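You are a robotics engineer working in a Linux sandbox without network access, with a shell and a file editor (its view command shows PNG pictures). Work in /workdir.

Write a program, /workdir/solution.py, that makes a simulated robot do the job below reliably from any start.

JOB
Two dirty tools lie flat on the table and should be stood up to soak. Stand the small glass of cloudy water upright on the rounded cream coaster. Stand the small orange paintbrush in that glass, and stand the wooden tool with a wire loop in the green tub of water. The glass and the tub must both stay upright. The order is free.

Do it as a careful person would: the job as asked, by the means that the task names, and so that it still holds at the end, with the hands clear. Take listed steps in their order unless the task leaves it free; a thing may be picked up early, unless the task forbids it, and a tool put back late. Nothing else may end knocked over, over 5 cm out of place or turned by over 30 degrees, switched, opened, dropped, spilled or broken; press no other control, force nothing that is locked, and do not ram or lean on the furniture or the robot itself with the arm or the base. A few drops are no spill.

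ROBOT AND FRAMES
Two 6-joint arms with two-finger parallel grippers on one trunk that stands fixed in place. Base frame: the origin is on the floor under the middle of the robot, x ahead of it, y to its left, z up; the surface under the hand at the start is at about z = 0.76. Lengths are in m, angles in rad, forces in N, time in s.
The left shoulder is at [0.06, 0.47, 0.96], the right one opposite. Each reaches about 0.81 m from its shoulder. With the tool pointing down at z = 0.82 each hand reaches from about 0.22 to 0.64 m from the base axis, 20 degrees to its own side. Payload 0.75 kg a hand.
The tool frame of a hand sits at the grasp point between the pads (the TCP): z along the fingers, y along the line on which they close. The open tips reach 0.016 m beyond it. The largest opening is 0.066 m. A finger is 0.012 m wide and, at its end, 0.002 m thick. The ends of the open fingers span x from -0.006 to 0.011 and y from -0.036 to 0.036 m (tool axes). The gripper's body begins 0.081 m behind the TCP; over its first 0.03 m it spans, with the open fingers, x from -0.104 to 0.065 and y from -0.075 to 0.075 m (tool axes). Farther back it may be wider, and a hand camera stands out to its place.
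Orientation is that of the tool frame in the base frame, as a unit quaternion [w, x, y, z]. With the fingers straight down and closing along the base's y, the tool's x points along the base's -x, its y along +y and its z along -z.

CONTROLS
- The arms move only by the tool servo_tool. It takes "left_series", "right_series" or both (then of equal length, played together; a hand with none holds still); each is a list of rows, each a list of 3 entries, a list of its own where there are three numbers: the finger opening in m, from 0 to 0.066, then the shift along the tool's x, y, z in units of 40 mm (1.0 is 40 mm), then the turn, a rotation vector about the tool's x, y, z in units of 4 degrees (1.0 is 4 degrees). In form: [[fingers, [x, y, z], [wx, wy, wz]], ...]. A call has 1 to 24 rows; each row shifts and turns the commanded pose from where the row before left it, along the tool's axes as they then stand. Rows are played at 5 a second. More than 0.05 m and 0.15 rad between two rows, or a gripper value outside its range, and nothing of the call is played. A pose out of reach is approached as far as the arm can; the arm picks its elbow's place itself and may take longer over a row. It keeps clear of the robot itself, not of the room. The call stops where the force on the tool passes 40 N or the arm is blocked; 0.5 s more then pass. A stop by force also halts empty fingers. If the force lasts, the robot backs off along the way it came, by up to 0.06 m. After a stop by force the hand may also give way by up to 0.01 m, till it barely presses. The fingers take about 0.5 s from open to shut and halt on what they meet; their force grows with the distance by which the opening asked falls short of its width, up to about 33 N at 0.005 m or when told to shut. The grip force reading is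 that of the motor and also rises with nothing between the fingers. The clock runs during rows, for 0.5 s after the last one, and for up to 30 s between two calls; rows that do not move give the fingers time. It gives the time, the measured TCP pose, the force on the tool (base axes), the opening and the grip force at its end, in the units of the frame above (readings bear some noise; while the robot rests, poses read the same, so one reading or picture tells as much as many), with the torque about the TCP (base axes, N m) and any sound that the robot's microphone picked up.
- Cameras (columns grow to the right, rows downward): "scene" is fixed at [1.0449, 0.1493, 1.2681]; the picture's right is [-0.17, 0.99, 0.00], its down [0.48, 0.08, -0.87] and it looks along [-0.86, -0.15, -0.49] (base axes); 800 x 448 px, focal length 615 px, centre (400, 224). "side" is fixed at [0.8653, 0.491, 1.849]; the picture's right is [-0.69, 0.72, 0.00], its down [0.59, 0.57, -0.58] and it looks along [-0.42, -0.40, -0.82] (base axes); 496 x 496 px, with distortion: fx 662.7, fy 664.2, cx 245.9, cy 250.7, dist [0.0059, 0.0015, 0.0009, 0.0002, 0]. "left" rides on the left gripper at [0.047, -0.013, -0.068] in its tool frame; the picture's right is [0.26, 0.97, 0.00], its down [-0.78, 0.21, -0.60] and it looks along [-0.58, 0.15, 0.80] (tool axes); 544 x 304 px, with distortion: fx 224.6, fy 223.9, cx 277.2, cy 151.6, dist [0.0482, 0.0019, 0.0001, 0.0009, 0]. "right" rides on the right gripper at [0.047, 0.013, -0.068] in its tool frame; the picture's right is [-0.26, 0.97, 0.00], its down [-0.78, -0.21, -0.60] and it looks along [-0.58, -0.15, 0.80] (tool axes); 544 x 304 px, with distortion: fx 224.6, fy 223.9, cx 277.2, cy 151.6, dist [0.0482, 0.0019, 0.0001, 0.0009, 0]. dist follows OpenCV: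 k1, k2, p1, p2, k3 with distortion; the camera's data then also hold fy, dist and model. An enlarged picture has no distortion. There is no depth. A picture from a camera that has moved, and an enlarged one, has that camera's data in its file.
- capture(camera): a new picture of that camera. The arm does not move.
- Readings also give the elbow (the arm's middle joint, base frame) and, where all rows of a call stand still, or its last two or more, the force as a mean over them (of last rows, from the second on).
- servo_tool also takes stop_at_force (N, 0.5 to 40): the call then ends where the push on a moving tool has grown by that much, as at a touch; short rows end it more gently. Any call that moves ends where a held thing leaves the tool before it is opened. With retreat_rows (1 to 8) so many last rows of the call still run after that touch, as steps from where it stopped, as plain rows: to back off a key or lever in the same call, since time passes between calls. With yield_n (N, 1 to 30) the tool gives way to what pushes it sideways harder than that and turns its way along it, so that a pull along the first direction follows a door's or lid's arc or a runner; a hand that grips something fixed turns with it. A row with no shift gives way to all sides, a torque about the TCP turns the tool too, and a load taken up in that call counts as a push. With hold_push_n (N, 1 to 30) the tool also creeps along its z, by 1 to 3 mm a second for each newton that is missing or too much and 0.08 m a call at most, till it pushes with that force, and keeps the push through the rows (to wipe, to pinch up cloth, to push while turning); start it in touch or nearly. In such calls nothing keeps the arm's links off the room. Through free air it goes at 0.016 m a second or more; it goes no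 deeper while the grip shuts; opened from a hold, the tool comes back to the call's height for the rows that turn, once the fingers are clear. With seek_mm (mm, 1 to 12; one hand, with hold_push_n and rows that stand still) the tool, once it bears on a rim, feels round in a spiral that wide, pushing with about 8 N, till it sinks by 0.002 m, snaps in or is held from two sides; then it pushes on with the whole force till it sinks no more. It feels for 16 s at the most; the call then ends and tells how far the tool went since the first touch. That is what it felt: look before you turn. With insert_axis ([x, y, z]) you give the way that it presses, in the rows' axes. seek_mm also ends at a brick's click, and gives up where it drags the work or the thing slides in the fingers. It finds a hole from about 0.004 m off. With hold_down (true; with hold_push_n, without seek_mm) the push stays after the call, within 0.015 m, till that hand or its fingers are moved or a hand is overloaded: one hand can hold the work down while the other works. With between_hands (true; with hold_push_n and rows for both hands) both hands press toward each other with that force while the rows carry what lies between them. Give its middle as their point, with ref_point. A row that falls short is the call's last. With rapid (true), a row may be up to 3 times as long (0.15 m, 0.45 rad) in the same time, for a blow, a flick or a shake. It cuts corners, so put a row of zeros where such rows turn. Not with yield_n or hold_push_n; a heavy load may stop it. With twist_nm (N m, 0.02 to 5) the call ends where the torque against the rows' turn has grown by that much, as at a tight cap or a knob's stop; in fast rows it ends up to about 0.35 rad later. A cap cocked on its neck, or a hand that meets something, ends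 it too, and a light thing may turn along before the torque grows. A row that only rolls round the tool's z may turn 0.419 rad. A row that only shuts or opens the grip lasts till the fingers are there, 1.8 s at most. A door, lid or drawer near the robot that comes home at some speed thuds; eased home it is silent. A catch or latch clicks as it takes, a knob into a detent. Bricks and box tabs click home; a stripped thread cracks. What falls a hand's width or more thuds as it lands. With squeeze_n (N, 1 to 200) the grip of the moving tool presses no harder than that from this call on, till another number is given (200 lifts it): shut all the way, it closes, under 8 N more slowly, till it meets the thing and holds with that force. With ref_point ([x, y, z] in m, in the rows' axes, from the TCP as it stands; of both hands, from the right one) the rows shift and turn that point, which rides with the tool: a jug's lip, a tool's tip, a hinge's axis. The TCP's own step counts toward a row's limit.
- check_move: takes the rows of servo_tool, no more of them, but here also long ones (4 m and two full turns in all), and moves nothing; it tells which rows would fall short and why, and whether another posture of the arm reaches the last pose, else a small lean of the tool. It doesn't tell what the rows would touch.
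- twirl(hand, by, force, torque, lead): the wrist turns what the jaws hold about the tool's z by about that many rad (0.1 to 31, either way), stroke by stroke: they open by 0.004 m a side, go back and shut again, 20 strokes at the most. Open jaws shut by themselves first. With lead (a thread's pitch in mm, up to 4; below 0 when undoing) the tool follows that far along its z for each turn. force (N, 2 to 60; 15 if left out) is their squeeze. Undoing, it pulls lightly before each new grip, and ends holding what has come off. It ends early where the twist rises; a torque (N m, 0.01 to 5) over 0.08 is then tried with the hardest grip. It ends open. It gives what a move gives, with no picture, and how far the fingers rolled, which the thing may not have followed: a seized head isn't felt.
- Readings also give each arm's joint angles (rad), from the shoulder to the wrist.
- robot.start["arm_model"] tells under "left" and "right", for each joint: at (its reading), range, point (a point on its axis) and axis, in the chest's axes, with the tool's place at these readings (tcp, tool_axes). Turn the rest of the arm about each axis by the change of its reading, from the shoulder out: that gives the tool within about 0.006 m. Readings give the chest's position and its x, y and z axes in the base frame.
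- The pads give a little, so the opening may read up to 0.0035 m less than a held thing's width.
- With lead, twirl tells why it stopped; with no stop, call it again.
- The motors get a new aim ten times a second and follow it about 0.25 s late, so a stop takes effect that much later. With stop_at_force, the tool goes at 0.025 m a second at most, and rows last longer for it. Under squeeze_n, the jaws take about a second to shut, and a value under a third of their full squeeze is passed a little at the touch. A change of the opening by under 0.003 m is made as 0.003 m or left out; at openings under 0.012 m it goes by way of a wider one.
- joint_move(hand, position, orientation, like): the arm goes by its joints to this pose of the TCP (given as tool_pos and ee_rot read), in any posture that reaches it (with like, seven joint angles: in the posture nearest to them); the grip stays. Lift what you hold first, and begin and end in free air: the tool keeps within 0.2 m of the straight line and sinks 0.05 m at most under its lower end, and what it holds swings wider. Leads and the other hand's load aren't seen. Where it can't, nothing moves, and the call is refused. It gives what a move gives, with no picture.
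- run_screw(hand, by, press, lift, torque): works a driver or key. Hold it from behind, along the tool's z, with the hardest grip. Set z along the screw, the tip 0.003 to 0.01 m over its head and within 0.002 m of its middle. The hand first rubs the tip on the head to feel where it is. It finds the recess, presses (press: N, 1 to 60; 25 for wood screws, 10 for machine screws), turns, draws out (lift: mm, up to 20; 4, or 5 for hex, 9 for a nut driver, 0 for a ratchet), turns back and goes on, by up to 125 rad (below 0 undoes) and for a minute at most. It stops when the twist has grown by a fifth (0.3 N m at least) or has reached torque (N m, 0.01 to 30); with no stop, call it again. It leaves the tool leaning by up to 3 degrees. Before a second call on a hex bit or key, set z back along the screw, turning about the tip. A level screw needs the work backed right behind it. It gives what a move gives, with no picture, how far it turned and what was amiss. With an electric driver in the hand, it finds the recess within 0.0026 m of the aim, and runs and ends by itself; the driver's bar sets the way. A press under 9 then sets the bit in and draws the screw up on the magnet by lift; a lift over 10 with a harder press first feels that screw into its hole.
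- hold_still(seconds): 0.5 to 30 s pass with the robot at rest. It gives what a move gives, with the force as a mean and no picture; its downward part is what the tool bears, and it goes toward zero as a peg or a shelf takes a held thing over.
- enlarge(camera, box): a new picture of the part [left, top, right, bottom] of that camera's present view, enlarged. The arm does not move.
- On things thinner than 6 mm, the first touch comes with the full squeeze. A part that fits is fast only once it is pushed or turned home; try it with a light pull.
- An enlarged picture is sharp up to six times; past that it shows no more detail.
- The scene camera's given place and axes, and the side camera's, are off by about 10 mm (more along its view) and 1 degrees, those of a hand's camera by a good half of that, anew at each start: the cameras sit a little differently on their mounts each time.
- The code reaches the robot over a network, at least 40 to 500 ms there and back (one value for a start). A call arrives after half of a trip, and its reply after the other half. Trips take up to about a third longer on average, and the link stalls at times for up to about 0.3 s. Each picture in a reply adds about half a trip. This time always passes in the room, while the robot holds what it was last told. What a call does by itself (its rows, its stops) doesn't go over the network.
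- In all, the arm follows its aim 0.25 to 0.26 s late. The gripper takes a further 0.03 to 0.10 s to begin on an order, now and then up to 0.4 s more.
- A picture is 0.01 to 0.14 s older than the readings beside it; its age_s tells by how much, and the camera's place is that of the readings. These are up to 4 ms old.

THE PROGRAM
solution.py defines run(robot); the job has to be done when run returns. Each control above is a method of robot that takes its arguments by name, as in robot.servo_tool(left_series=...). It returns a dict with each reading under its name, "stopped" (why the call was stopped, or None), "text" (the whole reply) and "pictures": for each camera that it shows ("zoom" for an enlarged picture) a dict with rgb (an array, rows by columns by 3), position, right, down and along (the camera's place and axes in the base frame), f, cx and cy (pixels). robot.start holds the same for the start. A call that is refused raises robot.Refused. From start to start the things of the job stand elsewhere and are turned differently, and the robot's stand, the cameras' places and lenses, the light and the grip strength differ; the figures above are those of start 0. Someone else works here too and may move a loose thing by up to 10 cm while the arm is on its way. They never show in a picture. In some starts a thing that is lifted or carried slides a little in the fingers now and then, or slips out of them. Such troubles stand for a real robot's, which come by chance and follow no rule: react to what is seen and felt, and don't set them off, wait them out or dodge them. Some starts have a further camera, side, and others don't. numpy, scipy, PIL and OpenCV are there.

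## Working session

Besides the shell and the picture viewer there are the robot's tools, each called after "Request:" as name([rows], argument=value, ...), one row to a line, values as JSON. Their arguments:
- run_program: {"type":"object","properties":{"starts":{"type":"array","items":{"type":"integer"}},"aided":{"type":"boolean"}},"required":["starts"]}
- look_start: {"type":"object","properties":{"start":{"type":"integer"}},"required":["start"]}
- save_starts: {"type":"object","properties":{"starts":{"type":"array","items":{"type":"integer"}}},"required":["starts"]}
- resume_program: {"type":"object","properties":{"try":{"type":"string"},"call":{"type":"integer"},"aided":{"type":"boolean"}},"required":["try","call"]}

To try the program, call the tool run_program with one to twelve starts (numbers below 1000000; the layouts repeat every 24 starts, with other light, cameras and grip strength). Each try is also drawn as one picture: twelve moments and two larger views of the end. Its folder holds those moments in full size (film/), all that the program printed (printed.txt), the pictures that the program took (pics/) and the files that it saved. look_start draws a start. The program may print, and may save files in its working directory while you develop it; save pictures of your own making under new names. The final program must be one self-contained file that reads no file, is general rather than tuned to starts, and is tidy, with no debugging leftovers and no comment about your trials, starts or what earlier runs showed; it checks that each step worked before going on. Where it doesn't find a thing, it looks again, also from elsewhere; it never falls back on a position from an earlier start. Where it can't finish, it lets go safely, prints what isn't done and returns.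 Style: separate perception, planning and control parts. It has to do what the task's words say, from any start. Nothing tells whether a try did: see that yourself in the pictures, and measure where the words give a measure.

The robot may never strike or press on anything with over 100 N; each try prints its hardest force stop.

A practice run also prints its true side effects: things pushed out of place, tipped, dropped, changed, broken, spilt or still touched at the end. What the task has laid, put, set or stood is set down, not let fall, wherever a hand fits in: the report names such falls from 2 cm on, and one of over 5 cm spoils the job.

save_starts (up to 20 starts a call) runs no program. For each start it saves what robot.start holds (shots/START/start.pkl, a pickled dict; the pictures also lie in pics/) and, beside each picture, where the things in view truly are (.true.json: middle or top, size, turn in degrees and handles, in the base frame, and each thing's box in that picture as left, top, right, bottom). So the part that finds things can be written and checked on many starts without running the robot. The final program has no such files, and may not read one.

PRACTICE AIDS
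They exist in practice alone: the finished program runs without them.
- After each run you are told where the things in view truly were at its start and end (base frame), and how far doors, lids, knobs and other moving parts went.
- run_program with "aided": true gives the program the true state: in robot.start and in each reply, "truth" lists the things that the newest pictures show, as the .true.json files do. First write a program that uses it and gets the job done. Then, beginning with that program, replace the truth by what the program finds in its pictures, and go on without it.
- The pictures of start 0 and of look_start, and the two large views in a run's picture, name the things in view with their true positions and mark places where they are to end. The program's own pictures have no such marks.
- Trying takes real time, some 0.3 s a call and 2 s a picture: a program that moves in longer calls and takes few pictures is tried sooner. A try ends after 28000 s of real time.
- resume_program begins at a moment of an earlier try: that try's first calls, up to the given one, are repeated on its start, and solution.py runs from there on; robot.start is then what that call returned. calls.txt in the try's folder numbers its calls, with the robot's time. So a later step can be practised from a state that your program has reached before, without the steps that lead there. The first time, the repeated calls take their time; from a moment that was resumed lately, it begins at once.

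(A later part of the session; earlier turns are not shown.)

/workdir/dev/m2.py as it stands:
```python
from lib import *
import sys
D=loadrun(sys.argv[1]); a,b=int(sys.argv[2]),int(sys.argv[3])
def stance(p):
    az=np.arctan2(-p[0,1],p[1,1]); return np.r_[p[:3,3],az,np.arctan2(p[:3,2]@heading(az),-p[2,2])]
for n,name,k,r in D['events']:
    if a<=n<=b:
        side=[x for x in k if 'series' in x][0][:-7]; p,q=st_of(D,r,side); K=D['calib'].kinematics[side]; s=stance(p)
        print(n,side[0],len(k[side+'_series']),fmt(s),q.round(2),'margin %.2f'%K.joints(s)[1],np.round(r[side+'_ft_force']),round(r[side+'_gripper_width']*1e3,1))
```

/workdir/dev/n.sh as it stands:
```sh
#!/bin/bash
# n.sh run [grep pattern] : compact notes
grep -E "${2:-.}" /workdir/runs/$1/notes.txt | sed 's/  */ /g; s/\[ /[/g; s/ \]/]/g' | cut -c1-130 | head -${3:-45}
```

View /workdir/runs/021_start156/film.png

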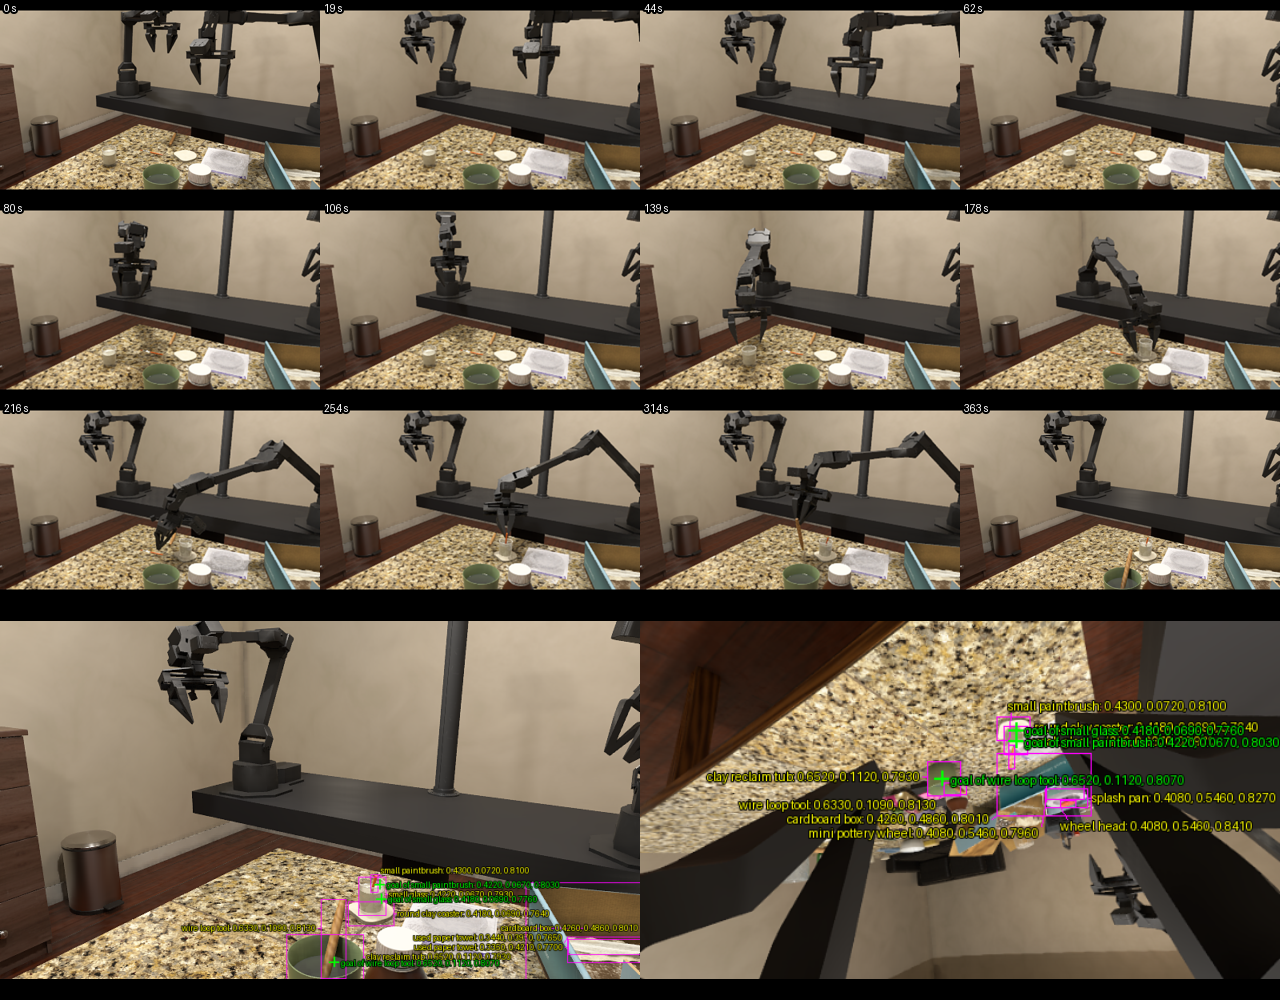

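```bash
cd /workdir/dev; python3 m2.py 021_start156 262 290 | cut -c1-220; ls /workdir/runs/021_start156/film; cat parts/50_planning.py
```

```text
262 l 1 (0.35 -0.02 0.774   18   0) [ 1.05  1.01  0.89 -0.02  1.2   1.36] margin 0.22 [-14.  25.   3.] 36.1
263 l 8 (0.35 -0.02 0.775   18   0) [ 1.05  1.    0.89 -0.02  1.19  1.36] margin 0.21 [-4.  5.  5.] 9.1
264 l 10 (0.35 -0.02 0.810   18   0) [ 1.05  0.96  0.86 -0.02  1.27  1.36] margin 0.27 [ 12. -21.  -7.] 9.1
265 l 2 (0.35 -0.02 0.817   18  -0) [ 1.05  0.94  0.88 -0.01  1.28  1.36] margin 0.29 [-1.  1. -6.] 9.1
270 l 14 (0.49 0.01 0.906   -2  32) [ 0.96  0.84  0.87 -0.5   1.07  1.06] margin 0.38 [ 12. -18.  -3.] 9.1
271 l 14 (0.68 0.09 0.946  -16  56) [ 0.64  0.9   0.82 -0.56  0.51  0.7 ] margin 0.32 [ 5. -4.  6.] 9.1
272 l 1 (0.68 0.09 0.944  -16  55) [ 0.64  0.9   0.82 -0.55  0.51  0.69] margin 0.32 [-14.  10.  -1.] 9.1
278 l 13 (0.57 0.10 0.960   17  78) [ 0.94  0.84  1.12 -1.51  1.12  1.91] margin 0.38 [ 3. -4.  5.] 9.1
279 l 1 (0.57 0.10 0.958   17  77) [ 0.94  0.84  1.12 -1.5   1.12  1.91] margin 0.38 [-11.  15.   0.] 9.1
285 l 3 (0.57 0.09 0.958   16  79) [ 0.95  0.84  1.15 -1.55  1.12  1.95] margin 0.36 [ 13. -16.  -3.] 9.1
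286 l 2 (0.57 0.09 0.956   16  79) [ 0.95  0.84  1.16 -1.56  1.12  1.95] margin 0.35 [ 5. -9. -4.] 9.1
287 l 2 (0.57 0.10 0.957   16  80) [ 0.94  0.84  1.16 -1.56  1.12  1.96] margin 0.35 [ 12. -16.  -5.] 9.1
288 l 2 (0.57 0.10 0.956   17  79) [ 0.94  0.84  1.16 -1.55  1.12  1.95] margin 0.37 [ 11. -13.  -6.] 9.1
289 l 17 (0.57 0.09 0.880   16  80) [ 0.94  0.99  1.14 -1.62  1.12  2.11] margin 0.23 [-14.  18.   7.] 9.1
290 l 2 (0.57 0.10 0.880   17  80) [ 0.94  0.99  1.14 -1.62  1.12  2.11] margin 0.23 [ 13. -16.  -7.] 9.1
00_0s.png
01_19s.png
02_44s.png
03_62s.png
04_80s.png
05_106s.png
06_139s.png
07_178s.png
08_216s.png
09_254s.png
10_314s.png
11_363s.png
# =============================================================================
# Planning
# =============================================================================
# A placing is (x, y, z, azimuth, lean): where a thing's base is, and how far its
# axis leans from upright toward the azimuth. A hold is a Thing in the tool frame.


def stance_of(side, x, y, z, azimuth, tilt):
    """A stance given for the left arm, in degrees, or its mirror image for the right."""
    mirror = 1 if side == "left" else -1
    return np.array([x, mirror * y, z, mirror * np.radians(azimuth), np.radians(tilt)])


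AZIMUTHS = np.radians(np.arange(0, 360, 15))
# Out of the way, with the camera on the table.
HOMES = {side: stance_of(side, 0.33, 0.38, 1.06, -72, 33) for side in SIDES}


@dataclass
class Visit:
    """The stances of a hand before, at and after taking or leaving a thing."""
    side: str
    hold: Thing
    stances: np.ndarray
    cost: float


def opening_for(kind):
    """How far the jaws open round a thing."""
    return min(2 * kind.radius + 0.024, WIDE_OPEN)


def holds_of(kind):
    """The ways to take a thing off the table, each with its drawback."""
    if kind is GLASS:
        choices = [(0.0, tilt, 0.006, (tilt / 1.2) ** 2) for tilt in np.radians(np.arange(-10, 61, 7))]
    else:
        # A lying tool is pinched with the fingertips on the table, the better the more upright they stand.
        choices = [(lean, tilt, FINGERTIP + (FINGERTIP_HALF_WIDTH * abs(np.sin(tilt)) - kind.radius) / np.cos(tilt),
                    0.007 / kind.radius * (tilt / 0.8) ** 2)
                   for lean in (np.pi / 2, -np.pi / 2) for tilt in np.radians(np.arange(-32, 49, 8))]
    for grip in kind.grips:
        for lean, tilt, depth, drawback in choices:
            axis = -np.array([np.sin(lean + tilt), 0, np.cos(lean + tilt)])
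            yield Thing(kind, depth * UP - grip * axis, axis), drawback


def placings_of(thing):
    """The placings that describe a thing as it stands or lies."""
    if thing.kind is GLASS:
        turns = lattice(AZIMUTHS, [0.0])
    else:
        azimuth = np.arctan2(thing.axis[1], thing.axis[0])
        turns = np.array([(azimuth, np.pi / 2), (azimuth + np.pi, -np.pi / 2)])
    return np.c_[np.tile(thing.base, (len(turns), 1)), turns]


def placings_for_pick(thing, hold):
    """The placings in which a thing may be taken, and their drawbacks. To gain reach,
    a lying tool may be pinched askew; it swings into line as the jaws shut."""
    if thing.kind is GLASS:
        return placings_of(thing), 0.0
    grip, skews = -hold.base[0] / hold.axis[0], np.linspace(-0.9, 0.9, 7)
    axes = about(2, skews) @ thing.axis
    placings = [placings_of(Thing(thing.kind, thing.at(grip) - grip * axis, axis)) for axis in axes]
    return np.concatenate(placings), np.repeat(2.5 * abs(skews), 2)


def placings_at_goal(kind, goal):
    """The placings in which a thing may be let go at its goal, and their drawbacks.
    A tool is left with its dirty end just over the vessel's floor and its handle
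    just off the rim; it rests best with that end a little beyond the middle."""
    if kind is GLASS:
        return placings_of(Thing(kind, goal.at(goal.kind.length), UP)), 0.0
    gap, vessel = 0.003, goal.kind
    azimuth, lean = lattice(AZIMUTHS, np.radians(np.r_[-44:-10:3, 11:45:3])).T
    beyond = ((vessel.length - vessel.floor - gap) * np.tan(abs(lean))
              + (kind.radius + gap) / np.cos(lean) - (vessel.radius - WALL))
    bases = goal.at(vessel.floor + gap) - (np.sign(lean) * beyond)[:, None] * heading(azimuth)
    share = beyond / vessel.foot_radius
    usable = (share > -0.35) & (share < 0.45)
    return np.c_[bases, azimuth, lean][usable], 6 * (share[usable] - 0.15) ** 2


def stances_for(hold, placings):
    """The stances that put a held thing into these placings, also if it sits askew in the jaws."""
    stances, (x, skew, z) = np.array(placings, float), hold.axis
    lean = np.copysign(np.arccos(np.clip(np.cos(stances[..., 4]) / np.hypot(x, z), -1, 1)), stances[..., 4])
    if hold.kind is not GLASS:
        stances[..., 3] -= np.arctan(skew / (np.hypot(x, z) * np.sin(lean) + 1e-9))
    stances[..., 4] = wrap(np.arctan2(-x, -z) - lean)
    stances[..., :3] -= stance_axes(stances) @ hold.base
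    return stances


def shifted(stances, shift):
    return stances + np.concatenate([shift, np.zeros(np.shape(shift)[:-1] + (2,))], -1)


def effort(starts, ends):
    """How far stances lie apart, a radian of turn counting as 0.15 m."""
    return np.linalg.norm((ends - starts) * [1, 1, 1, 0.15, 0.15], axis=-1)


class Planner:
    """Chooses holds, stances and routes for the things and arms as they are now."""

    BACK_OFF = 0.06
    LEAST_MARGIN = 0.02     # to the joints' limits

    def __init__(self, kinematics, clutter, things, stances):
        self.kinematics, self.clutter, self.things, self.stances = kinematics, clutter, things, stances
        self.body = np.concatenate(body_points(0.018))
        self.limbs = {}
        for side, stance in stances.items():
            elbow, wrist, _ = kinematics[side].chain(kinematics[side].joints(stance)[0])
            self.limbs[side] = [Thing.between(elbow, wrist, LINK_RADIUS), Thing.between(wrist, stance[:3], 0.08)]

    def strain(self, side, stances, opening, load=None, touched=(), least_margin=LEAST_MARGIN):
        """A cost for each stance that grows near the joints' limits and near obstacles,
        and is infinite where the stance is impossible."""
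        margin = self.kinematics[side].joints(stances)[1]
        able = margin > least_margin
        fingers = np.concatenate(finger_points(opening, 0.014))
        parts = np.concatenate([fingers, self.body] + ([load.surface()] if load else []))
        points = stances[able][:, None, :3] + parts @ np.swapaxes(stance_axes(stances[able]), 1, 2)
        room = self.clutter.distance(points)
        first = len(fingers) if touched else 0
        room[:, first:] = np.minimum(room, points[..., 2] - TABLE_Z)[:, first:]
        for thing in list(self.things.values()) + self.limbs[other(side)]:
            if not (load and (thing.kind is load.kind or thing.is_standing and GOALS.get(thing.kind) is load.kind)):
                first = len(fingers) if thing.kind in touched else 0
                room[:, first:] = np.minimum(room[:, first:], thing.distance(points[:, first:]))
        room = room.min(1, initial=1.0)
        cost = np.full(margin.shape, np.inf)
        cost[able] = np.where(room > 0.003, 2 * np.maximum(1 - margin[able] / 0.33, 0) ** 2
                              + 3 * np.maximum(1 - room / 0.025, 0) ** 2, np.inf)
        return cost

    def _visits(self, side, hold, placings, rise):
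        """For each placing: the stance with the empty hand backed off, at the thing,
        and with the thing raised; and the cost of the three."""
        kind = hold.kind
        at = self.kinematics[side].unwound(stances_for(hold, placings))
        stances = np.stack([shifted(at, -self.BACK_OFF * stance_axes(at)[..., 2]), at, shifted(at, rise * UP)], 1)
        cost = np.where(self.kinematics[side].joints(stances)[1].min(1) > 0.04, 0.3 * at[:, 4] ** 2, np.inf)
        for index, weight, load in ((1, 1.0, None), (0, 0.3, None), (2, 0.3, hold)):
            able = np.isfinite(cost)
            cost[able] += weight * self.strain(side, stances[able, index], opening_for(kind), load, [kind])
        return stances, cost

    def _best(self, side, hold, stances, costs, like):
        """The cheapest visit. One like a visit already begun is preferred."""
        costs = costs + 0.5 * effort(self.stances[side], stances[:, 0])
        if like:
            costs += 30 * np.minimum(effort(like.stances[1], stances[:, 1]), 0.05)
        return Visit(side, hold, stances[np.argmin(costs)], costs.min())

    def pick(self, side, hold, like=None):
        placings, drawbacks = placings_for_pick(self.things[hold.kind], hold)
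        stances, costs = self._visits(side, hold, placings, lift_for(hold.kind))
        return self._best(side, hold, stances, costs + drawbacks, like)

    def delivery(self, side, hold, like=None):
        goal = self.things[GOALS[hold.kind]]
        placings, drawbacks = placings_at_goal(hold.kind, goal)
        rise = lift_for(GLASS) if hold.kind is GLASS else goal.kind.length + 0.015
        stances, costs = self._visits(side, hold, placings, rise)
        return self._best(side, hold, stances[:, ::-1], costs + drawbacks, like)

    def _room_at(self, points, ignored):
        """How far points on the table are from its edge, from clutter and from the things not ignored."""
        rooms = [thing.distance(points) for thing in self.things.values() if thing.kind not in ignored]
        return np.min([self.clutter.room_at(points), *rooms], 0)

    def _free_placings(self, kind):
        """Placings on the bare table, as spots by ways of describing each, with drawbacks."""
        spots = np.c_[lattice(np.arange(0.26, 0.58, 0.03), np.arange(-0.21, 0.22, 0.03), [TABLE_Z])]
        if kind is GLASS:
            things = [Thing(kind, spot, UP) for spot in spots]
        else:
            things = [Thing(kind, spot + kind.radius * UP - axis * kind.length / 2, axis)
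                      for spot in spots for axis in heading(AZIMUTHS)]
        points = np.array([thing.at(np.linspace(0, kind.length, 9)) for thing in things])
        room = self._room_at(points, [kind]).min(1) - kind.radius
        usable = np.flatnonzero(room > 0.015)
        return (np.array([placings_of(things[index]) for index in usable]),
                np.maximum(1 - room[usable] / 0.05, 0) ** 2)

    def set_down(self, side, hold, like=None):
        """A visit that leaves the held thing on the table, if possible where one of
        the arms can take it on to its goal."""
        kind = hold.kind
        placings, drawbacks = self._free_placings(kind)
        if not len(placings):
            return Visit(side, hold, None, np.inf)
        flat = placings.reshape(-1, 5)
        onward = np.full(len(placings), 100.0)
        later = Planner(self.kinematics, self.clutter, self.things, HOMES)
        for visit in later._deliveries(kind):
            costs = later._visits(visit.side, visit.hold, flat, lift_for(kind))[1]
            onward = np.minimum(onward, visit.cost + costs.reshape(len(placings), -1).min(1))
        stances, costs = self._visits(side, hold, flat, lift_for(kind))
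        return self._best(side, hold, stances[:, ::-1], costs + np.repeat(drawbacks + onward, placings.shape[1]), like)

    def _deliveries(self, kind, most=5):
        """The easiest deliveries of a thing, whatever its present place."""
        visits = []
        for hold, drawback in holds_of(kind) if GOALS[kind] in self.things else ():
            for side in SIDES:
                visits.append(self.delivery(side, hold))
                visits[-1].cost += drawback
        return sorted((visit for visit in visits if np.isfinite(visit.cost)), key=lambda visit: visit.cost)[:most]

    def transfer(self, kind):
        """The pick that starts a thing's best way to its goal, and whether that way
        leads through a stop on the table. Its cost is that of the whole way."""
        options, relay_cost = [], 2.0 if kind is GLASS else 1.4
        for hold, drawback in holds_of(kind):
            for side in SIDES:
                visit = self.pick(side, hold)
                visit.cost += drawback
                if np.isfinite(visit.cost):
                    options.append((visit.cost + self.delivery(side, hold).cost, False, visit))
        if min((cost for cost, _, _ in options), default=0) > relay_cost + 1.0:
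            for side in SIDES:
                visits = [visit for _, _, visit in options if visit.side == side]
                if visits:
                    visit = min(visits, key=lambda visit: visit.cost)
                    options.append((visit.cost + self.set_down(side, visit.hold).cost + relay_cost, True, visit))
        cost, relayed, visit = min(options, key=lambda option: option[0], default=(np.inf, False, None))
        return (replace(visit, cost=cost), relayed) if cost < 100 else (None, False)

    def route(self, side, goal, opening, load=None):
        """Stances that lead the hand clear of everything to `goal`, or None. The
        wrist goes in straight legs, which keeps it in reach. A load is kept low,
        and over the bare table."""
        kinematics = self.kinematics[side]
        ends = np.array([self.stances[side], kinematics.unwound(goal)])
        start, end = shifted(ends, -kinematics.hand * stance_axes(ends)[..., 2])
        outward = heading(kinematics.bearing((start + end) / 2))
        ways = []
        for rise in (0.0, 0.03, 0.07, 0.12, 0.17):
            height = max(start[2], end[2]) + rise
            for share in (0.0, 0.4, 1.0):
                first, last = (shifted(wrist, share * (height - wrist[2]) * UP) for wrist in (start, end))
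                middle = shifted((first + last) / 2, (1 - share) * rise * UP)
                ways += [[start, first, middle + [*(pull * outward + swing * np.cross(UP, outward)), turn, 0], last, end]
                         for pull, swing, turn in lattice([0, -0.06, -0.13, 0.06, 0.12], [0, -0.1, 0.1], [0, -0.8, 0.8])]
        ways = np.array(ways)
        lengths = effort(ways[:, :-1], ways[:, 1:])
        prices = 3 * lengths.sum(1) + (20 if load and load.kind is GLASS else 0) * (ways[:, 2, 2] - end[2])
        # Stances next to the two ends may be as tight as the ends themselves.
        least_margin = min(self.LEAST_MARGIN, kinematics.joints(ends[0])[1] - self.LEAST_MARGIN)
        allowed = np.minimum(self.strain(side, ends, opening, load, (), least_margin), 5.0)
        best, best_price = None, np.inf
        for index in np.argsort(prices):
            if prices[index] >= best_price:
                break
            reached = np.r_[0, np.cumsum(lengths[index] + 1e-9)]
            marks = np.arange(0.012, reached[-1], 0.012)
            wrists = np.stack([np.interp(marks, reached, column) for column in ways[index].T], 1)
            stances = shifted(wrists, kinematics.hand * stance_axes(wrists)[..., 2])
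            price = prices[index] + (self._exposure(stances, load) if load else 0)
            if price >= best_price or kinematics.joints(stances)[1].min(initial=1) <= least_margin:
                continue
            excuse = np.where(marks < 0.04, allowed[0], 0) + np.where(marks > reached[-1] - 0.04, allowed[1], 0)
            price += 2 * (self.strain(side, stances, opening, load, (), least_margin) - excuse).max(initial=0)
            if price < best_price:
                best, best_price = np.r_[stances, ends[1:]], price
        return best

    def _exposure(self, stances, load):
        """A cost for the stances in which a load is over anything but the bare table or its goal."""
        spots = stances[:, :3] + stance_axes(stances) @ load.middle
        spots[:, 2] = TABLE_Z
        return 0.08 * ramp(self._room_at(spots, [load.kind, GOALS[load.kind]]), 0.04, 0.01).sum()


def lift_for(kind):
    """How far a thing is raised off the table before it is carried."""
    return 0.03 if kind is GLASS else 0.04


def other(side):
    return SIDES[1 - SIDES.index(side)]
```

```bash
cd /workdir/dev; cat parts/15_bodies.py parts/38_scene.py; ./n.sh 021_start155 . 200 | cut -c1-200 | sed -n '55,110p'
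```

```text
# =============================================================================
# The things and the robot's own shape
# =============================================================================

@dataclass(frozen=True)
class Kind:
    """A thing of the job, seen as a cylinder. A vessel's axis runs up from its foot,
    a tool's from its dirty end to the end of its handle."""
    name: str
    length: float
    radius: float
    grips: tuple = ()       # where along the axis it may be held
    floor: float = 0.0      # a vessel's inner floor over its foot
    foot_radius: float = 0.0


GLASS = Kind("glass", 0.050, 0.0225, grips=(0.031,), floor=0.005, foot_radius=0.0205)
TUB = Kind("tub", 0.065, 0.045, floor=0.004, foot_radius=0.039)
COASTER = Kind("coaster", 0.008, 0.036, foot_radius=0.036)
BRUSH = Kind("paintbrush", 0.087, 0.0027, grips=(0.072, 0.050))
LOOP_TOOL = Kind("wire loop tool", 0.144, 0.006, grips=(0.115, 0.078))
KINDS = (TUB, COASTER, GLASS, LOOP_TOOL, BRUSH)
TOOLS = (BRUSH, LOOP_TOOL)
WALL = 0.002
GOALS = {GLASS: COASTER, LOOP_TOOL: TUB, BRUSH: GLASS}


@dataclass
class Thing:
    """A thing at its place, in the base frame or, if it is held, in the tool frame."""
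    kind: Kind
    base: np.ndarray
    axis: np.ndarray

    @classmethod
    def between(cls, start, end, radius):
        """A plain cylinder."""
        return cls(Kind("cylinder", np.linalg.norm(end - start), radius), start, unit(end - start))

    def at(self, distance):
        return self.base + np.multiply.outer(distance, self.axis)

    @property
    def middle(self):
        return self.at(self.kind.length / 2)

    @property
    def is_standing(self):
        return self.axis[2] > 0.4

    def carried(self, pose):
        return Thing(self.kind, carry(pose, self.base), pose[:3, :3] @ self.axis)

    def distance(self, points):
        offset = points - self.middle
        along = offset @ self.axis
        across = np.sqrt(np.maximum(np.einsum("...i,...i", offset, offset) - along ** 2, 0))
        return box_distance(across - self.kind.radius, abs(along) - self.kind.length / 2)

    def surface(self):
        """Points on the cylinder."""
        first = unit(np.cross(self.axis, np.eye(3)[np.argmin(abs(self.axis))]))
        slim = self.kind in TOOLS
        hoop = ring(self.kind.radius, 0, 3 if slim else 12) @ [first, np.cross(self.axis, first), self.axis]
        return (self.at(np.linspace(0, self.kind.length, 7 if slim else 2))[:, None] + hoop).reshape(-1, 3)


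def box_distance(*beyond):
    """The signed distance from a box, given how far a point lies beyond each pair of faces."""
    beyond = np.array(beyond)
    return np.linalg.norm(np.maximum(beyond, 0), axis=0) + np.minimum(beyond.max(0), 0)


# Parts of a hand, each between two cross-sections (z, x from, x to, y from, y to).
LINK_RADIUS = 0.035
FINGERTIP, FINGERTIP_HALF_WIDTH = 0.016, 0.005
FINGER_PARTS = [((FINGERTIP, -0.005, 0.005, 0, 0.002), (-0.040, -0.027, 0.027, 0, 0.024)),
                ((-0.040, -0.027, 0.027, 0, 0.024), (-0.081, -0.020, 0.020, 0, 0.028))]
BODY_PARTS = [((-0.078, -0.025, 0.025, -0.076, 0.076), (-0.112, -0.035, 0.035, -0.076, 0.076)),
              ((-0.112, -0.032, 0.032, -0.03, 0.03), (-0.235, -0.035, 0.035, -0.035, 0.035)),
              ((-0.096, -0.102, -0.055, -0.025, 0.025), (-0.150, -0.108, -0.03, -0.025, 0.025)),
              ((-0.066, 0.035, 0.06, -0.028, 0.028), (-0.096, 0.03, 0.068, -0.028, 0.028))]


def part_points(part, spacing):
    """Points along the outlines of a part's cross-sections, at most `spacing` apart."""
    ends = np.array(part)
    points = []
    for z, x0, x1, y0, y1 in np.linspace(*ends, 1 + int(np.ceil(np.ptp(ends[:, 0]) / spacing))):
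        xs, ys = (np.linspace(a, b, 1 + int(np.ceil((b - a) / spacing))) for a, b in ((x0, x1), (y0, y1)))
        points += [(x, y, z) for x in xs for y in ys if x in (x0, x1) or y in (y0, y1)]
    return np.array(points)


def finger_points(opening, spacing):
    """The points of each part of both fingers."""
    return [(part_points(part, spacing) + [0, opening / 2, 0]) * [1, sign, 1]
            for part in FINGER_PARTS for sign in (1, -1)]


def body_points(spacing):
    """The points of each other part of a hand."""
    return [part_points(part, spacing) for part in BODY_PARTS]
class Scene:
    """The things as last seen, which of them have been missed since, and the clutter round them."""

    def __init__(self, views):
        self.tints = tints_of(views)
        self.things, self.lost = {}, set()
        self.update(KINDS, views, anywhere=True)
        self.clutter = Clutter(views, self.things.values())

    def _read(self, views):
        """The views of cameras whose colours are known, with their materials worked out."""
        views = [view for view in views if view.camera in self.tints]
        for view in views:
            view.materials = view.materials or materials_in(view, self.tints[view.camera])
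        return views

    def update(self, kinds, views, anywhere=False):
        """Finds things in the views, near their last places or anywhere."""
        for kind in sorted(kinds, key=KINDS.index):
            thing = find(kind, self._read(views), self.things, anywhere) if views else None
            if thing:
                self.things[kind] = thing
                self.lost.discard(kind)
            else:
                self.lost.add(kind)

    def measure_hold(self, hold, pose, views):
        """How a thing now sits in the hand at `pose`; as before, if the views don't show it."""
        hold = find_in_hand(hold, pose, self._read(views)) or hold
        self.things[hold.kind] = hold.carried(pose)
        return hold

    def is_over_goal(self, kind):
        """Whether a thing, as last seen, stands on or in its goal."""
        thing, goal = self.things[kind], self.things[GOALS[kind]]
        off_middle = np.linalg.norm((thing.at(kind.length / 4) - goal.base)[:2])
        return thing.is_standing and off_middle < (0.012 if kind is GLASS else goal.kind.radius)

    def is_known(self, kind):
        """Whether a thing and its goal were both found when last looked for."""
        return not self.lost & {kind, GOALS[kind]}

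    def left_to_do(self):
        return [kind for kind in GOALS if not (self.is_known(kind) and self.is_over_goal(kind))]
[313 283s] lower (0.550 0.097 0.872 209 -65) lean 26.00
[320 288s] L37 hand wire nv 4 cert 2.84 shift [7.7 0.3 -0.9] 1.78 err [2.6 2.8 10.3] 0.35
[320 288s] L38 near tub nv 4 cert 1.48 shift [1.2 -1.3 0.] err [1.8 -2.7 0.] 0.00
[320 288s] lowered True off [0.3 0.9 1.3] fz 8.10
[321 292s] MOVED wire loop tool [-12. -8. -16.] since 320
[330 307s] L39 near tub nv 4 cert 1.35 shift [-3.2 5.1 0.] err [-1.4 2.4 0.] 0.00
[334 307s] L40 near coast nv 4 cert 1.24 shift [-0.3 -0.1 0.] err [-0.4 1.3 0.] 0.00
[338 307s] L41 near glass nv 4 cert 1.94 shift [-0. 0. 0.] err [-0.6 1.4 0.] 0.00
[343 307s] L42 near wire nv 4 cert 1.52 shift [-16.7 -12.4 -21.5] err [-2.1 -1.6 4.8] 4.83
[347 307s] L43 near paint nv 4 cert 1.42 shift [-0.1 0.2 0.] err [-0.3 3.2 0.] 1.76
[347 307s] MOVE paint right relayed cost 3.01 (0.591 -0.167 0.777 28 16) grip 0.046
[354 321s] L44 near paint nv 4 cert 1.34 shift [-0.5 0.4 0.] err [-0.8 3.6 0.] 0.86
[360 325s] L45 near paint nv 4 cert 1.10 shift [1.3 0.7 0.] err [0.5 4.3 0.] 0.40
[371 335s] touched [1.5 1.5 -0.4] fz 5.70
[372 338s] gripped w 3.90 fz 3.20
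[378 341s] L46 hand paint nv 4 cert 1.86 shift [0.9 0.7 -0.9] 0.68 err [2.3 4.1 -0.6] 0.81
[384 348s] L47 hand paint nv 4 cert 2.43 shift [-3. -1. -4.7] 7.33 err [4.2 2.6 4.3] 8.14
[390 354s] L48 hand paint nv 4 cert 1.93 shift [3.6 0.3 2.1] 14.93 err [1.1 3.1 2.1] 21.99
[396 360s] L49 hand paint nv 4 cert 2.02 shift [0. 0.8 2.6] 7.81 err [2.3 2.5 -0.4] 0.57
[402 365s] L50 hand paint nv 4 cert 1.68 shift [-0.9 -0.1 -3.5] 5.37 err [2.2 2. 2.3] 4.97
[408 370s] L51 hand paint nv 4 cert 2.43 shift [-1. -0.5 -1.9] 4.19 err [1.9 2.1 7.3] 3.79
[409 376s] lower (0.383 -0.150 0.771 5 19) lean 90.00
[430 393s] lowered False off [1.8 1.5 6.7] fz 10.60
[437 400s] L52 hand paint nv 4 cert 1.82 shift [-0.3 -1.6 1.2] 2.20 err [2.6 0.7 6.3] 2.88
[439 406s] lower (0.353 -0.148 0.772 3 17) lean 90.00
[446 413s] lowered False off [2. 2.3 6.2] fz 18.70
[453 420s] L53 hand paint nv 4 cert 2.30 shift [-4.5 0.7 2.] 4.45 err [7.2 1.6 6.] 5.29
[454 425s] lower (0.319 -0.149 0.772 3 13) lean 90.00
[461 432s] touched [2.5 0.5 4.6] fz 7.00
[461 432s] lowered True off [2.5 0.5 4.6] fz 7.00
[470 445s] L54 near tub nv 4 cert 1.37 shift [0.5 -0. 0.] err [-0.8 2.3 0.] 0.00
[474 445s] L55 near coast nv 4 cert 1.10 shift [0.1 0.7 0.] err [-0.3 2. 0.] 0.00
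[478 445s] L56 near glass nv 4 cert 1.93 shift [0.1 0.2 0.] err [-0.5 1.5 0.] 0.00
[482 445s] L57 near wire nv 4 cert 1.44 shift [0.5 -0.1 0.3] err [-1.5 -1.7 5.1] 3.90
[486 445s] L58 near paint nv 4 cert 1.81 shift [-8. 0.9 -4.6] err [0.6 0.5 0.] 1.19
[486 445s] MOVE paint right cost 0.97 (0.345 -0.148 0.777 2 -8) grip 0.074
[492 454s] L59 near paint nv 4 cert 1.55 shift [2.1 0.7 0.] err [2.7 1.1 0.] 0.37
[498 458s] L60 near paint nv 4 cert 1.23 shift [0.3 1.5 0.] err [3. 2.6 0.] 0.26
[510 469s] touched [1.3 0.6 -2.9] fz 6.80
[511 472s] gripped w 3.90 fz 7.10
[516 475s] L61 hand paint nv 4 cert 2.56 shift [0.1 -1. 9.5] 17.32 err [2.9 0.7 -14.] 17.70
[523 481s] L62 hand paint nv 4 cert 4.41 shift [2.3 1.3 -10.6] 17.30 err [-0.4 1.4 -0.9] 1.29
[523 481s] L63 near glass nv 4 cert 1.88 shift [-0.1 0.5 0.] err [-0.6 2. 0.] 0.00
[530 491s] L64 hand paint nv 4 cert 2.22 shift [0.5 0.4 -0.1] 4.54 err [0.6 0.8 0.5] 4.67
[530 491s] L65 near glass nv 4 cert 1.67 shift [0.4 0.1 0.] err [-0.2 2.2 0.] 0.00
[531 494s] lower (0.222 0.010 0.850 119 61) lean 26.00
[537 499s] L66 hand paint nv 4 cert 5.17 shift [-1.2 -0. -4.2] 4.40 err [2. -1. 3.6] 8.00
[537 499s] L67 near glass nv 4 cert 2.08 shift [0.1 -0.6 0.] err [-0.1 0.6 0.] 0.00
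[537 499s] lowered True off [1.8 -0.5 -0.6] fz -7.80
[538 502s] MOVED small paintbrush [0. -1. -4.] since 537
[546 512s] L68 near tub nv 4 cert 1.36 shift [-0.2 -0.1 0.] err [-1. 2.2 0.] 0.00
[550 512s] L69 near coast nv 4 cert 1.33 shift [0.1 -0.4 0.] err [-0.1 1.6 0.] 0.00
[554 512s] L70 near glass nv 4 cert 1.72 shift [-0.4 0.1 0.] err [-0.5 0.7 0.] 0.00
[558 512s] L71 near wire nv 4 cert 1.49 shift [2. 1.5 1.8] err [0.5 -0.2 7.] 2.31
[562 512s] L72 near paint nv 4 cert 2.30 shift [-1.8 -0.2 -6.3] err [0.1 -0.2 1.2] 5.62
[562 512s] end [('glass', 0), ('clay ', 0), ('paint', 87), ('oop t', 47), ('eclai', 0)]
```

```bash
cd /workdir/dev; cat parts/32_finding.py; cat h1.py
```

```text
# =============================================================================
# Perception: finding the things
# =============================================================================

EXPECTED_CERTAINTY = 0.6


@dataclass(frozen=True)
class Cue:
    """A material shows at some points of a thing and ends before others. The points are
    in millimetres along the thing's axis, to its side and toward the camera."""
    material: str
    weight: float
    inside: np.ndarray
    outside: np.ndarray
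    least: float = 0.0      # the contrast, if any, without which a fit doesn't count


@dataclass(frozen=True)
class Looks:
    heart: float            # where along the axis the first cue's material is centred
    covers: tuple           # things that may hide this one or pass for it
    cues: list


def arcs(radii, heights, first=0, last=345):
    """Points round the axis; the angle 0 faces the camera."""
    radius, height, angle = lattice(radii, heights, np.radians(np.arange(first, last + 1, 15))).T
    return np.c_[height, radius * np.sin(angle), radius * np.cos(angle)]


def stripes(alongs, sides=(0,)):
    return lattice(alongs, sides, [0])


LOOKS = {
    TUB: Looks(0.050, (LOOP_TOOL,), [
        Cue("green", 0.6, arcs([43], [60]), arcs([48], [67], 90, 270), 0.5),
        Cue("green", 0.4, arcs([38.5], [6, 30], -90, 90), stripes([10, 25, 40, 55], [-49, 49]))]),
    COASTER: Looks(0.008, (GLASS, TUB), [
        Cue("cream", 0.6, arcs([24, 30, 32.5], [8]), arcs([42, 46], [8]), 0.47),
        Cue("pale", 0.4, arcs([32, 34.5], [8]), arcs([42, 48], [8]), 0.3)]),
    GLASS: Looks(0.028, (BRUSH,), [
        Cue("smooth", 0.35, arcs([19.5], [11, 20, 29], -45, 45), stripes(range(8, 33, 6), [-21, 21]), 0.3),
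        Cue("smooth", 0.15, arcs([15], [35], 90, 270), arcs([21.5], [35], 90, 270)),
        Cue("gleam", 0.5, arcs([21.4], [49.7]), arcs([18, 25], [49.7]), 0.16)]),
    LOOP_TOOL: Looks(0.088, (BRUSH,), [
        Cue("wood", 0.7, stripes(range(48, 133, 12), [-3.5, 0, 3.5]), stripes(range(48, 133, 12), [-8, 8]), 0.45),
        Cue("wood", 0.15, stripes([35, 38, 139, 142]), stripes([26, 29, 146, 149])),
        Cue("brass", 0.2, stripes([23, 26, 29]), stripes([23, 26, 29], [-8, 8]))]),
    BRUSH: Looks(0.064, (LOOP_TOOL,), [
        Cue("orange", 0.45, stripes(range(48, 81, 8), [-1.2, 1.2]), stripes(range(48, 81, 8), [-5, 5]), 0.38),
        Cue("orange", 0.2, stripes([43, 45, 83, 85]), stripes([36, 39, 89, 92])),
        Cue("orange", 0.2, stripes([4, 7, 10]), stripes([4, 7, 10], [-5, 5])),
        Cue("pale", 0.15, stripes(range(16, 39, 4)), stripes(range(16, 39, 8), [-5, 5]))]),
}


class Finder:
    """Fits one kind of thing to the masked parts of some views."""

    def __init__(self, kind, views, masks):
        self.kind, self.looks, self.views, self.masks = kind, LOOKS[kind], views, masks
        self.maps = [{cue.material: view.materials[cue.material] * mask for cue in self.looks.cues}
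                     for view, mask in zip(views, masks)]
        self.random = np.random.default_rng(0)

    def _contrasts(self, bases, axes):
        """The contrast of each cue and how much of it is in sight, summed over the views, for each pose."""
        contrasts, sights = np.zeros((2, len(self.looks.cues), len(bases)))
        for view, maps, mask in zip(self.views, self.maps, self.masks):
            sides = unit(np.cross(axes, view.pose[:3, 3] - bases) + 1e-9)
            frames = np.stack([axes, sides, np.cross(sides, axes)], 1) / 1000
            for index, cue in enumerate(self.looks.cues):
                inside, outside = (view.pixels(bases[:, None] + points @ frames) for points in (cue.inside, cue.outside))
                contrasts[index] += (sample(maps[cue.material], inside).mean(1) - sample(maps[cue.material], outside).mean(1)) / 255
                if len(bases) == 1:
                    sights[index] += sample(mask & view.clear, inside).mean(1)
        return contrasts, sights

    def scores(self, bases, axes):
        """How well poses fit; a perfect fit counts about 1 in every view."""
        return [cue.weight for cue in self.looks.cues] @ self._contrasts(bases, axes)[0]

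    def certainty(self, thing):
        """At least 1 where the cues show well enough; the less of them is in sight, the more is asked.
        A lying tool is judged as a whole, one that stands in water by its handle."""
        contrasts, sights = self._contrasts(thing.base[None], thing.axis[None])
        shares = contrasts[:, 0] / (sights[:, 0] + 0.4)
        if not thing.is_standing:
            return [cue.weight for cue in self.looks.cues] @ shares / 0.42
        return min(share / cue.least for share, cue in zip(shares, self.looks.cues) if cue.least)

    def best_of(self, bases, axes):
        best = np.argmax(self.scores(bases, axes))
        return Thing(self.kind, bases[best], axes[best])

    def refined(self, thing, side, shifts, turns, pivot=None):
        """The best pose near that of `thing`. It may be off by about `shifts` along its
        axis, along `side` and across both, and swung by about `turns` toward the last two."""
        across = unit(np.cross(thing.axis, side))
        frame = np.array([thing.axis, np.cross(across, thing.axis), across])
        pivot = self.looks.heart if pivot is None else pivot

        def poses(amounts):
            axes = unit(thing.axis + (amounts[:, 3:] * turns) @ frame[1:])
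            return thing.at(pivot) + (amounts[:, :3] * shifts) @ frame - pivot * axes, axes

        middle, spread = np.zeros(5), np.full(5, 1.3)
        for count in (900, 400, 300, 200, 200, 200, 200):
            amounts = middle + spread * self.random.normal(size=(count, 5))
            amounts[0] = middle
            merits = self.scores(*poses(amounts)) - 0.004 * (amounts ** 2).sum(1)
            elite = amounts[np.argsort(-merits)[:10]]
            middle, spread = elite.mean(0), 0.4 * spread + 0.8 * elite.std(0)
        bases, axes = poses(middle[None])
        return Thing(self.kind, bases[0], axes[0])

    def likely_hearts(self, low, high, height, count):
        """The places between two corners where the thing's main material shows most."""
        sheet = Sheet.level(low, high, TABLE_Z + height, 0.002)
        cells, name = sheet.grid(), self.looks.cues[0].material
        seen = sum(sample(maps[name], view.pixels(cells)).astype(np.float32) for view, maps in zip(self.views, self.maps))
        size = 0.6 * self.kind.radius / sheet.step
        blobs = blur(seen, size) - blur(seen, 3 * size)
        peaks = (blobs > 0) & (blobs == ndimage.maximum_filter(blobs, 15))
        return cells[peaks][np.argsort(-blobs[peaks])[:count]]

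    def upright(self, heart, level):
        """The best fit of a vessel near `heart` that stands at the height `level`."""
        steps = np.linspace(-0.6, 0.6, 11) * self.kind.radius
        bases = lattice(heart[0] + steps, heart[1] + steps, [level])
        thing = self.best_of(bases, np.tile(UP, (len(bases), 1)))
        return self.refined(thing, [1, 0, 0], (0, 0.003, 0.003), (0, 0))

    def lying(self, heart):
        """The best fits, one each way round, of a tool whose handle lies through `heart`."""
        handle = self.kind.length - self.looks.heart
        angles, slides = lattice(np.radians(np.arange(0, 180, 6)), np.linspace(-handle, handle, 9)).T
        axes = heading(angles)
        thing = self.best_of(heart + (slides - self.looks.heart)[:, None] * axes, axes)
        fits = []
        for _ in range(2):
            fits.append(self.refined(thing, np.cross(UP, thing.axis), (0.008, 0.002, 0), (0.06, 0)))
            thing = Thing(self.kind, fits[0].at(2 * self.looks.heart), -fits[0].axis)
        return fits

    def standing_in(self, vessel):
        """The best fit of a tool that leans on the rim of a vessel."""
        azimuths, leans = lattice(np.radians(np.arange(0, 360, 6)), np.radians(np.arange(6, 61, 6))).T
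        axes = heading(azimuths) * np.sin(leans)[:, None] + UP * np.cos(leans)[:, None]
        on_rim = vessel.at(vessel.kind.length) + heading(azimuths) * (vessel.kind.radius - WALL - self.kind.radius / np.cos(leans))[:, None]
        inside = (vessel.kind.length - vessel.kind.floor) / np.cos(leans)
        thing = self.best_of(on_rim - np.minimum(inside, 1.7 * vessel.kind.radius / np.sin(leans))[:, None] * axes, axes)
        return self.refined(thing, np.cross(UP, thing.axis), (0.005, 0.003, 0.003), (0.1, 0.1))


def find(kind, views, things, anywhere=False):
    """Where the views show a kind of thing, or None. `things` are as last seen. Unless told
    to look anywhere, it looks only near the thing's last place and on or in the others."""
    looks, last = LOOKS[kind], things.get(kind)
    covers = [padded(things[cover].surface(), 0.001) for cover in looks.covers if cover in things]
    finder = Finder(kind, views, [view.clear & ~view.mask_of(covers) for view in views])
    corners = (AREA_LOW, AREA_HIGH) if anywhere else last.at(looks.heart) + [[-0.04], [0.04]]
    fits = []
    for heart in finder.likely_hearts(*corners, kind.radius if kind in TOOLS else looks.heart, 8 if anywhere else 2):
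        fits += finder.lying(heart) if kind in TOOLS else [finder.upright(heart, TABLE_Z)]
    if kind in TOOLS:
        fits += [finder.standing_in(things[vessel]) for vessel in (GLASS, TUB) if vessel in things]
    elif last:
        fits.append(finder.upright(last.base, TABLE_Z))
    if kind is GLASS and COASTER in things:
        fits.append(finder.upright(things[COASTER].base, TABLE_Z + COASTER.length))
    best, best_merit = None, -np.inf
    for fit in fits:
        # It takes less to believe that a thing is still as it was.
        unmoved = bool(last) and np.linalg.norm(fit.base - last.base) < 0.01 and fit.axis @ last.axis > 0.95
        merit = finder.scores(fit.base[None], fit.axis[None])[0] + 0.15 * unmoved
        if merit > best_merit and finder.certainty(fit) > (EXPECTED_CERTAINTY if unmoved else 1):
            best, best_merit = fit, merit
    return best


def find_in_hand(hold, pose, views):
    """How a held thing sits in the hand at `pose`, having perhaps slid or swung in the jaws; or None."""
    finder, thing = Finder(hold.kind, views, [view.filled for view in views]), hold.carried(pose)
    shifts = (0.005, 0.002, 0.003) if hold.kind is GLASS else (0.008, 0.0025, 0.003)
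    turns = (0.015, 0.08) if hold.kind is GLASS else (0.05, 0.15)
    for _ in range(2):
        between_pads = (carry(pose, FINGERTIP / 2 * UP) - thing.base) @ thing.axis
        thing = finder.refined(thing, pose[:3, 1], shifts, turns, between_pads)
    return thing.carried(np.linalg.inv(pose)) if finder.certainty(thing) > EXPECTED_CERTAINTY else None
from lib import *
import sys
D=loadrun(sys.argv[1]); T=tints(D); ims=[]
for i in map(int,sys.argv[2:]):
    l=D['looks'][i]; vs=views_of(D,l); kind=kind_of(l); pose=l['tool']; inv=np.linalg.inv(pose)
    tr=true_thing(l['truth'],kind); f=untup(l['found']); h=untup(l['hold'])
    for nm,x in(('prior',h),('found',f),('true',tr.carried(inv))): print(i,nm,(x.middle*1e3).round(1),x.axis.round(2))
    print([ (t['centre'],t['tilt'],t['yaw'],t['foot_top_z'],t['n']) for n,t in l['truth'].items() if NAMES.get(n) is kind])
    for v in vs:
        im=u8(v.image).copy()
        for x,c in((f.carried(pose),(0,255,0)),(tr,(255,0,255))):
            for p in v.pixels(x.at(np.linspace(0,kind.length,5))): cv2.circle(im,tuple(int(a) for a in p),2,c,-1)
        ims.append(crop(v,tr,300,im,1.2))
save('h1',grid(ims,4))
```

```bash
cd /workdir/dev; export OMP_NUM_THREADS=1 OPENBLAS_NUM_THREADS=1; python3 h1.py 021_start155 47 48 61 | cut -c1-200; cat h2.py h3.py
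```

```text
47 prior [ 7.2  0.7 11.9] [-0.96 -0.01  0.28]
47 found [ 4.1 -0.4  7.3] [-0.98 -0.06  0.17]
47 true [ 9.5 -2.9 10.1] [-0.95 -0.01  0.3 ]
[([0.441, -0.153, 0.81], 1, -180.0, [0.807, 0.813], 384)]
48 prior [ 4.1 -0.4  7.3] [-0.98 -0.06  0.17]
48 found [ 7.7 -0.   9.3] [-0.91 -0.02  0.41]
48 true [ 9.3 -3.1 11.2] [-1.   -0.    0.04]
[([0.436, -0.152, 0.801], 7, -177.0, [0.793, 0.809], 390)]
61 prior [28.2  0.  17.9] [-0.99 -0.   -0.14]
61 found [28.3 -1.  27.5] [-0.9   0.05 -0.42]
61 true [33.1 -1.7 14. ] [-0.99 -0.02 -0.14]
[([0.314, -0.149, 0.804], 65, -178.0, [0.799, 0.808], 516)]
from lib import *
import sys
def variant(shifts,turns,rounds=2):
    def f(hold,pose,views):
        finder, thing = Finder(hold.kind, views, [view.filled for view in views]), hold.carried(pose)
        for _ in range(rounds):
            bp = (carry(pose, FINGERTIP / 2 * UP) - thing.base) @ thing.axis
            thing = finder.refined(thing, pose[:3, 1], shifts, turns, bp)
        return thing,finder.scores(thing.base[None],thing.axis[None])[0]
    return f
def multi(hold,pose,views):
    finder, start = Finder(hold.kind, views, [view.filled for view in views]), hold.carried(pose); out=[]
    for shifts,turns,pen in (((0.008,0.001,0.003),(0.05,0.15),0),((0.004,0.004,0.004),(0.02,0.03),0.05)):
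        thing=start
        for _ in range(2):
            bp = (carry(pose, FINGERTIP / 2 * UP) - thing.base) @ thing.axis
            thing = finder.refined(thing, pose[:3, 1], shifts, turns, bp)
        out.append((finder.scores(thing.base[None],thing.axis[None])[0]-pen,thing))
    s,t=max(out,key=lambda o:o[0]); return t,s
V=[variant((0.008,0.001,0.003),(0.05,0.15)),variant((0.008,0.0025,0.003),(0.05,0.15)),variant((0.006,0.003,0.004),(0.03,0.1)),multi]
rows=[]
for p in sorted(glob.glob('/workdir/runs/01[3-6]_*/data.pkl'))[int(sys.argv[1])::2]:
    D=loadrun(p.split('/')[-2]); L=D['looks']
    for i,l in enumerate(L[:-1]):
        if l['what']=='hand' and kind_of(l) in TOOLS and L[i+1]['n']==l['n'] and L[i+1]['found'] and kind_of(L[i+1]) is GOALS[kind_of(l)]:
            kind=kind_of(l); vs=views_of(D,l); T=tints(D)
            for v in vs: v.materials=materials_in(v,T[v.camera])
            tr=true_thing(l['truth'],kind); g=untup(L[i+1]['found']); off=g.base-true_thing(l['truth'],g.kind).base; off[2]=0
            inside=tr.base[2]<g.base[2]+g.kind.length
            r=[]
            for f in V:
                t,s=f(untup(l['hold']),l['tool'],vs); e=t.at(np.array([0,0.5*kind.length]))-tr.at(np.array([0,0.5*kind.length]))-off
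                al=e@tr.axis; r.append([np.linalg.norm(e-al[:,None]*tr.axis,axis=1).max()*1e3,al[0]*1e3,s])
            rows.append((D['name'],i,kind.name[:5],inside,np.array(r)))
pickle.dump(rows,open(f'h2_{sys.argv[1]}.pkl','wb'))
import pickle,numpy as np
rows=sum((pickle.load(open(f'h2_{i}.pkl','rb')) for i in (0,1)),[])
for k in('paint','wire '):
  for ins in(0,1):
    R=np.array([r[4] for r in rows if r[2]==k and r[3]==ins]); print(k,ins,len(R),'med',np.median(R[...,0],0).round(1),'p90',np.percentile(R[...,0],90,0).round(1),'max',R[...,0].max(0).round(1),'along',np.abs(R[...,1]).max(0).round(1))
for r in rows:
    if r[4][:,0].max()>8 and not r[3]: print(r[:4],r[4][:,0].round(1),r[4][:,2].round(2))
```

View /workdir/dev/view/h1.png

```text
The path /workdir/dev/view/h1.png does not exist. Please provide a valid path.
```

View /workdir/dev/view/h1.png

```text
The path /workdir/dev/view/h1.png does not exist. Please provide a valid path.
```

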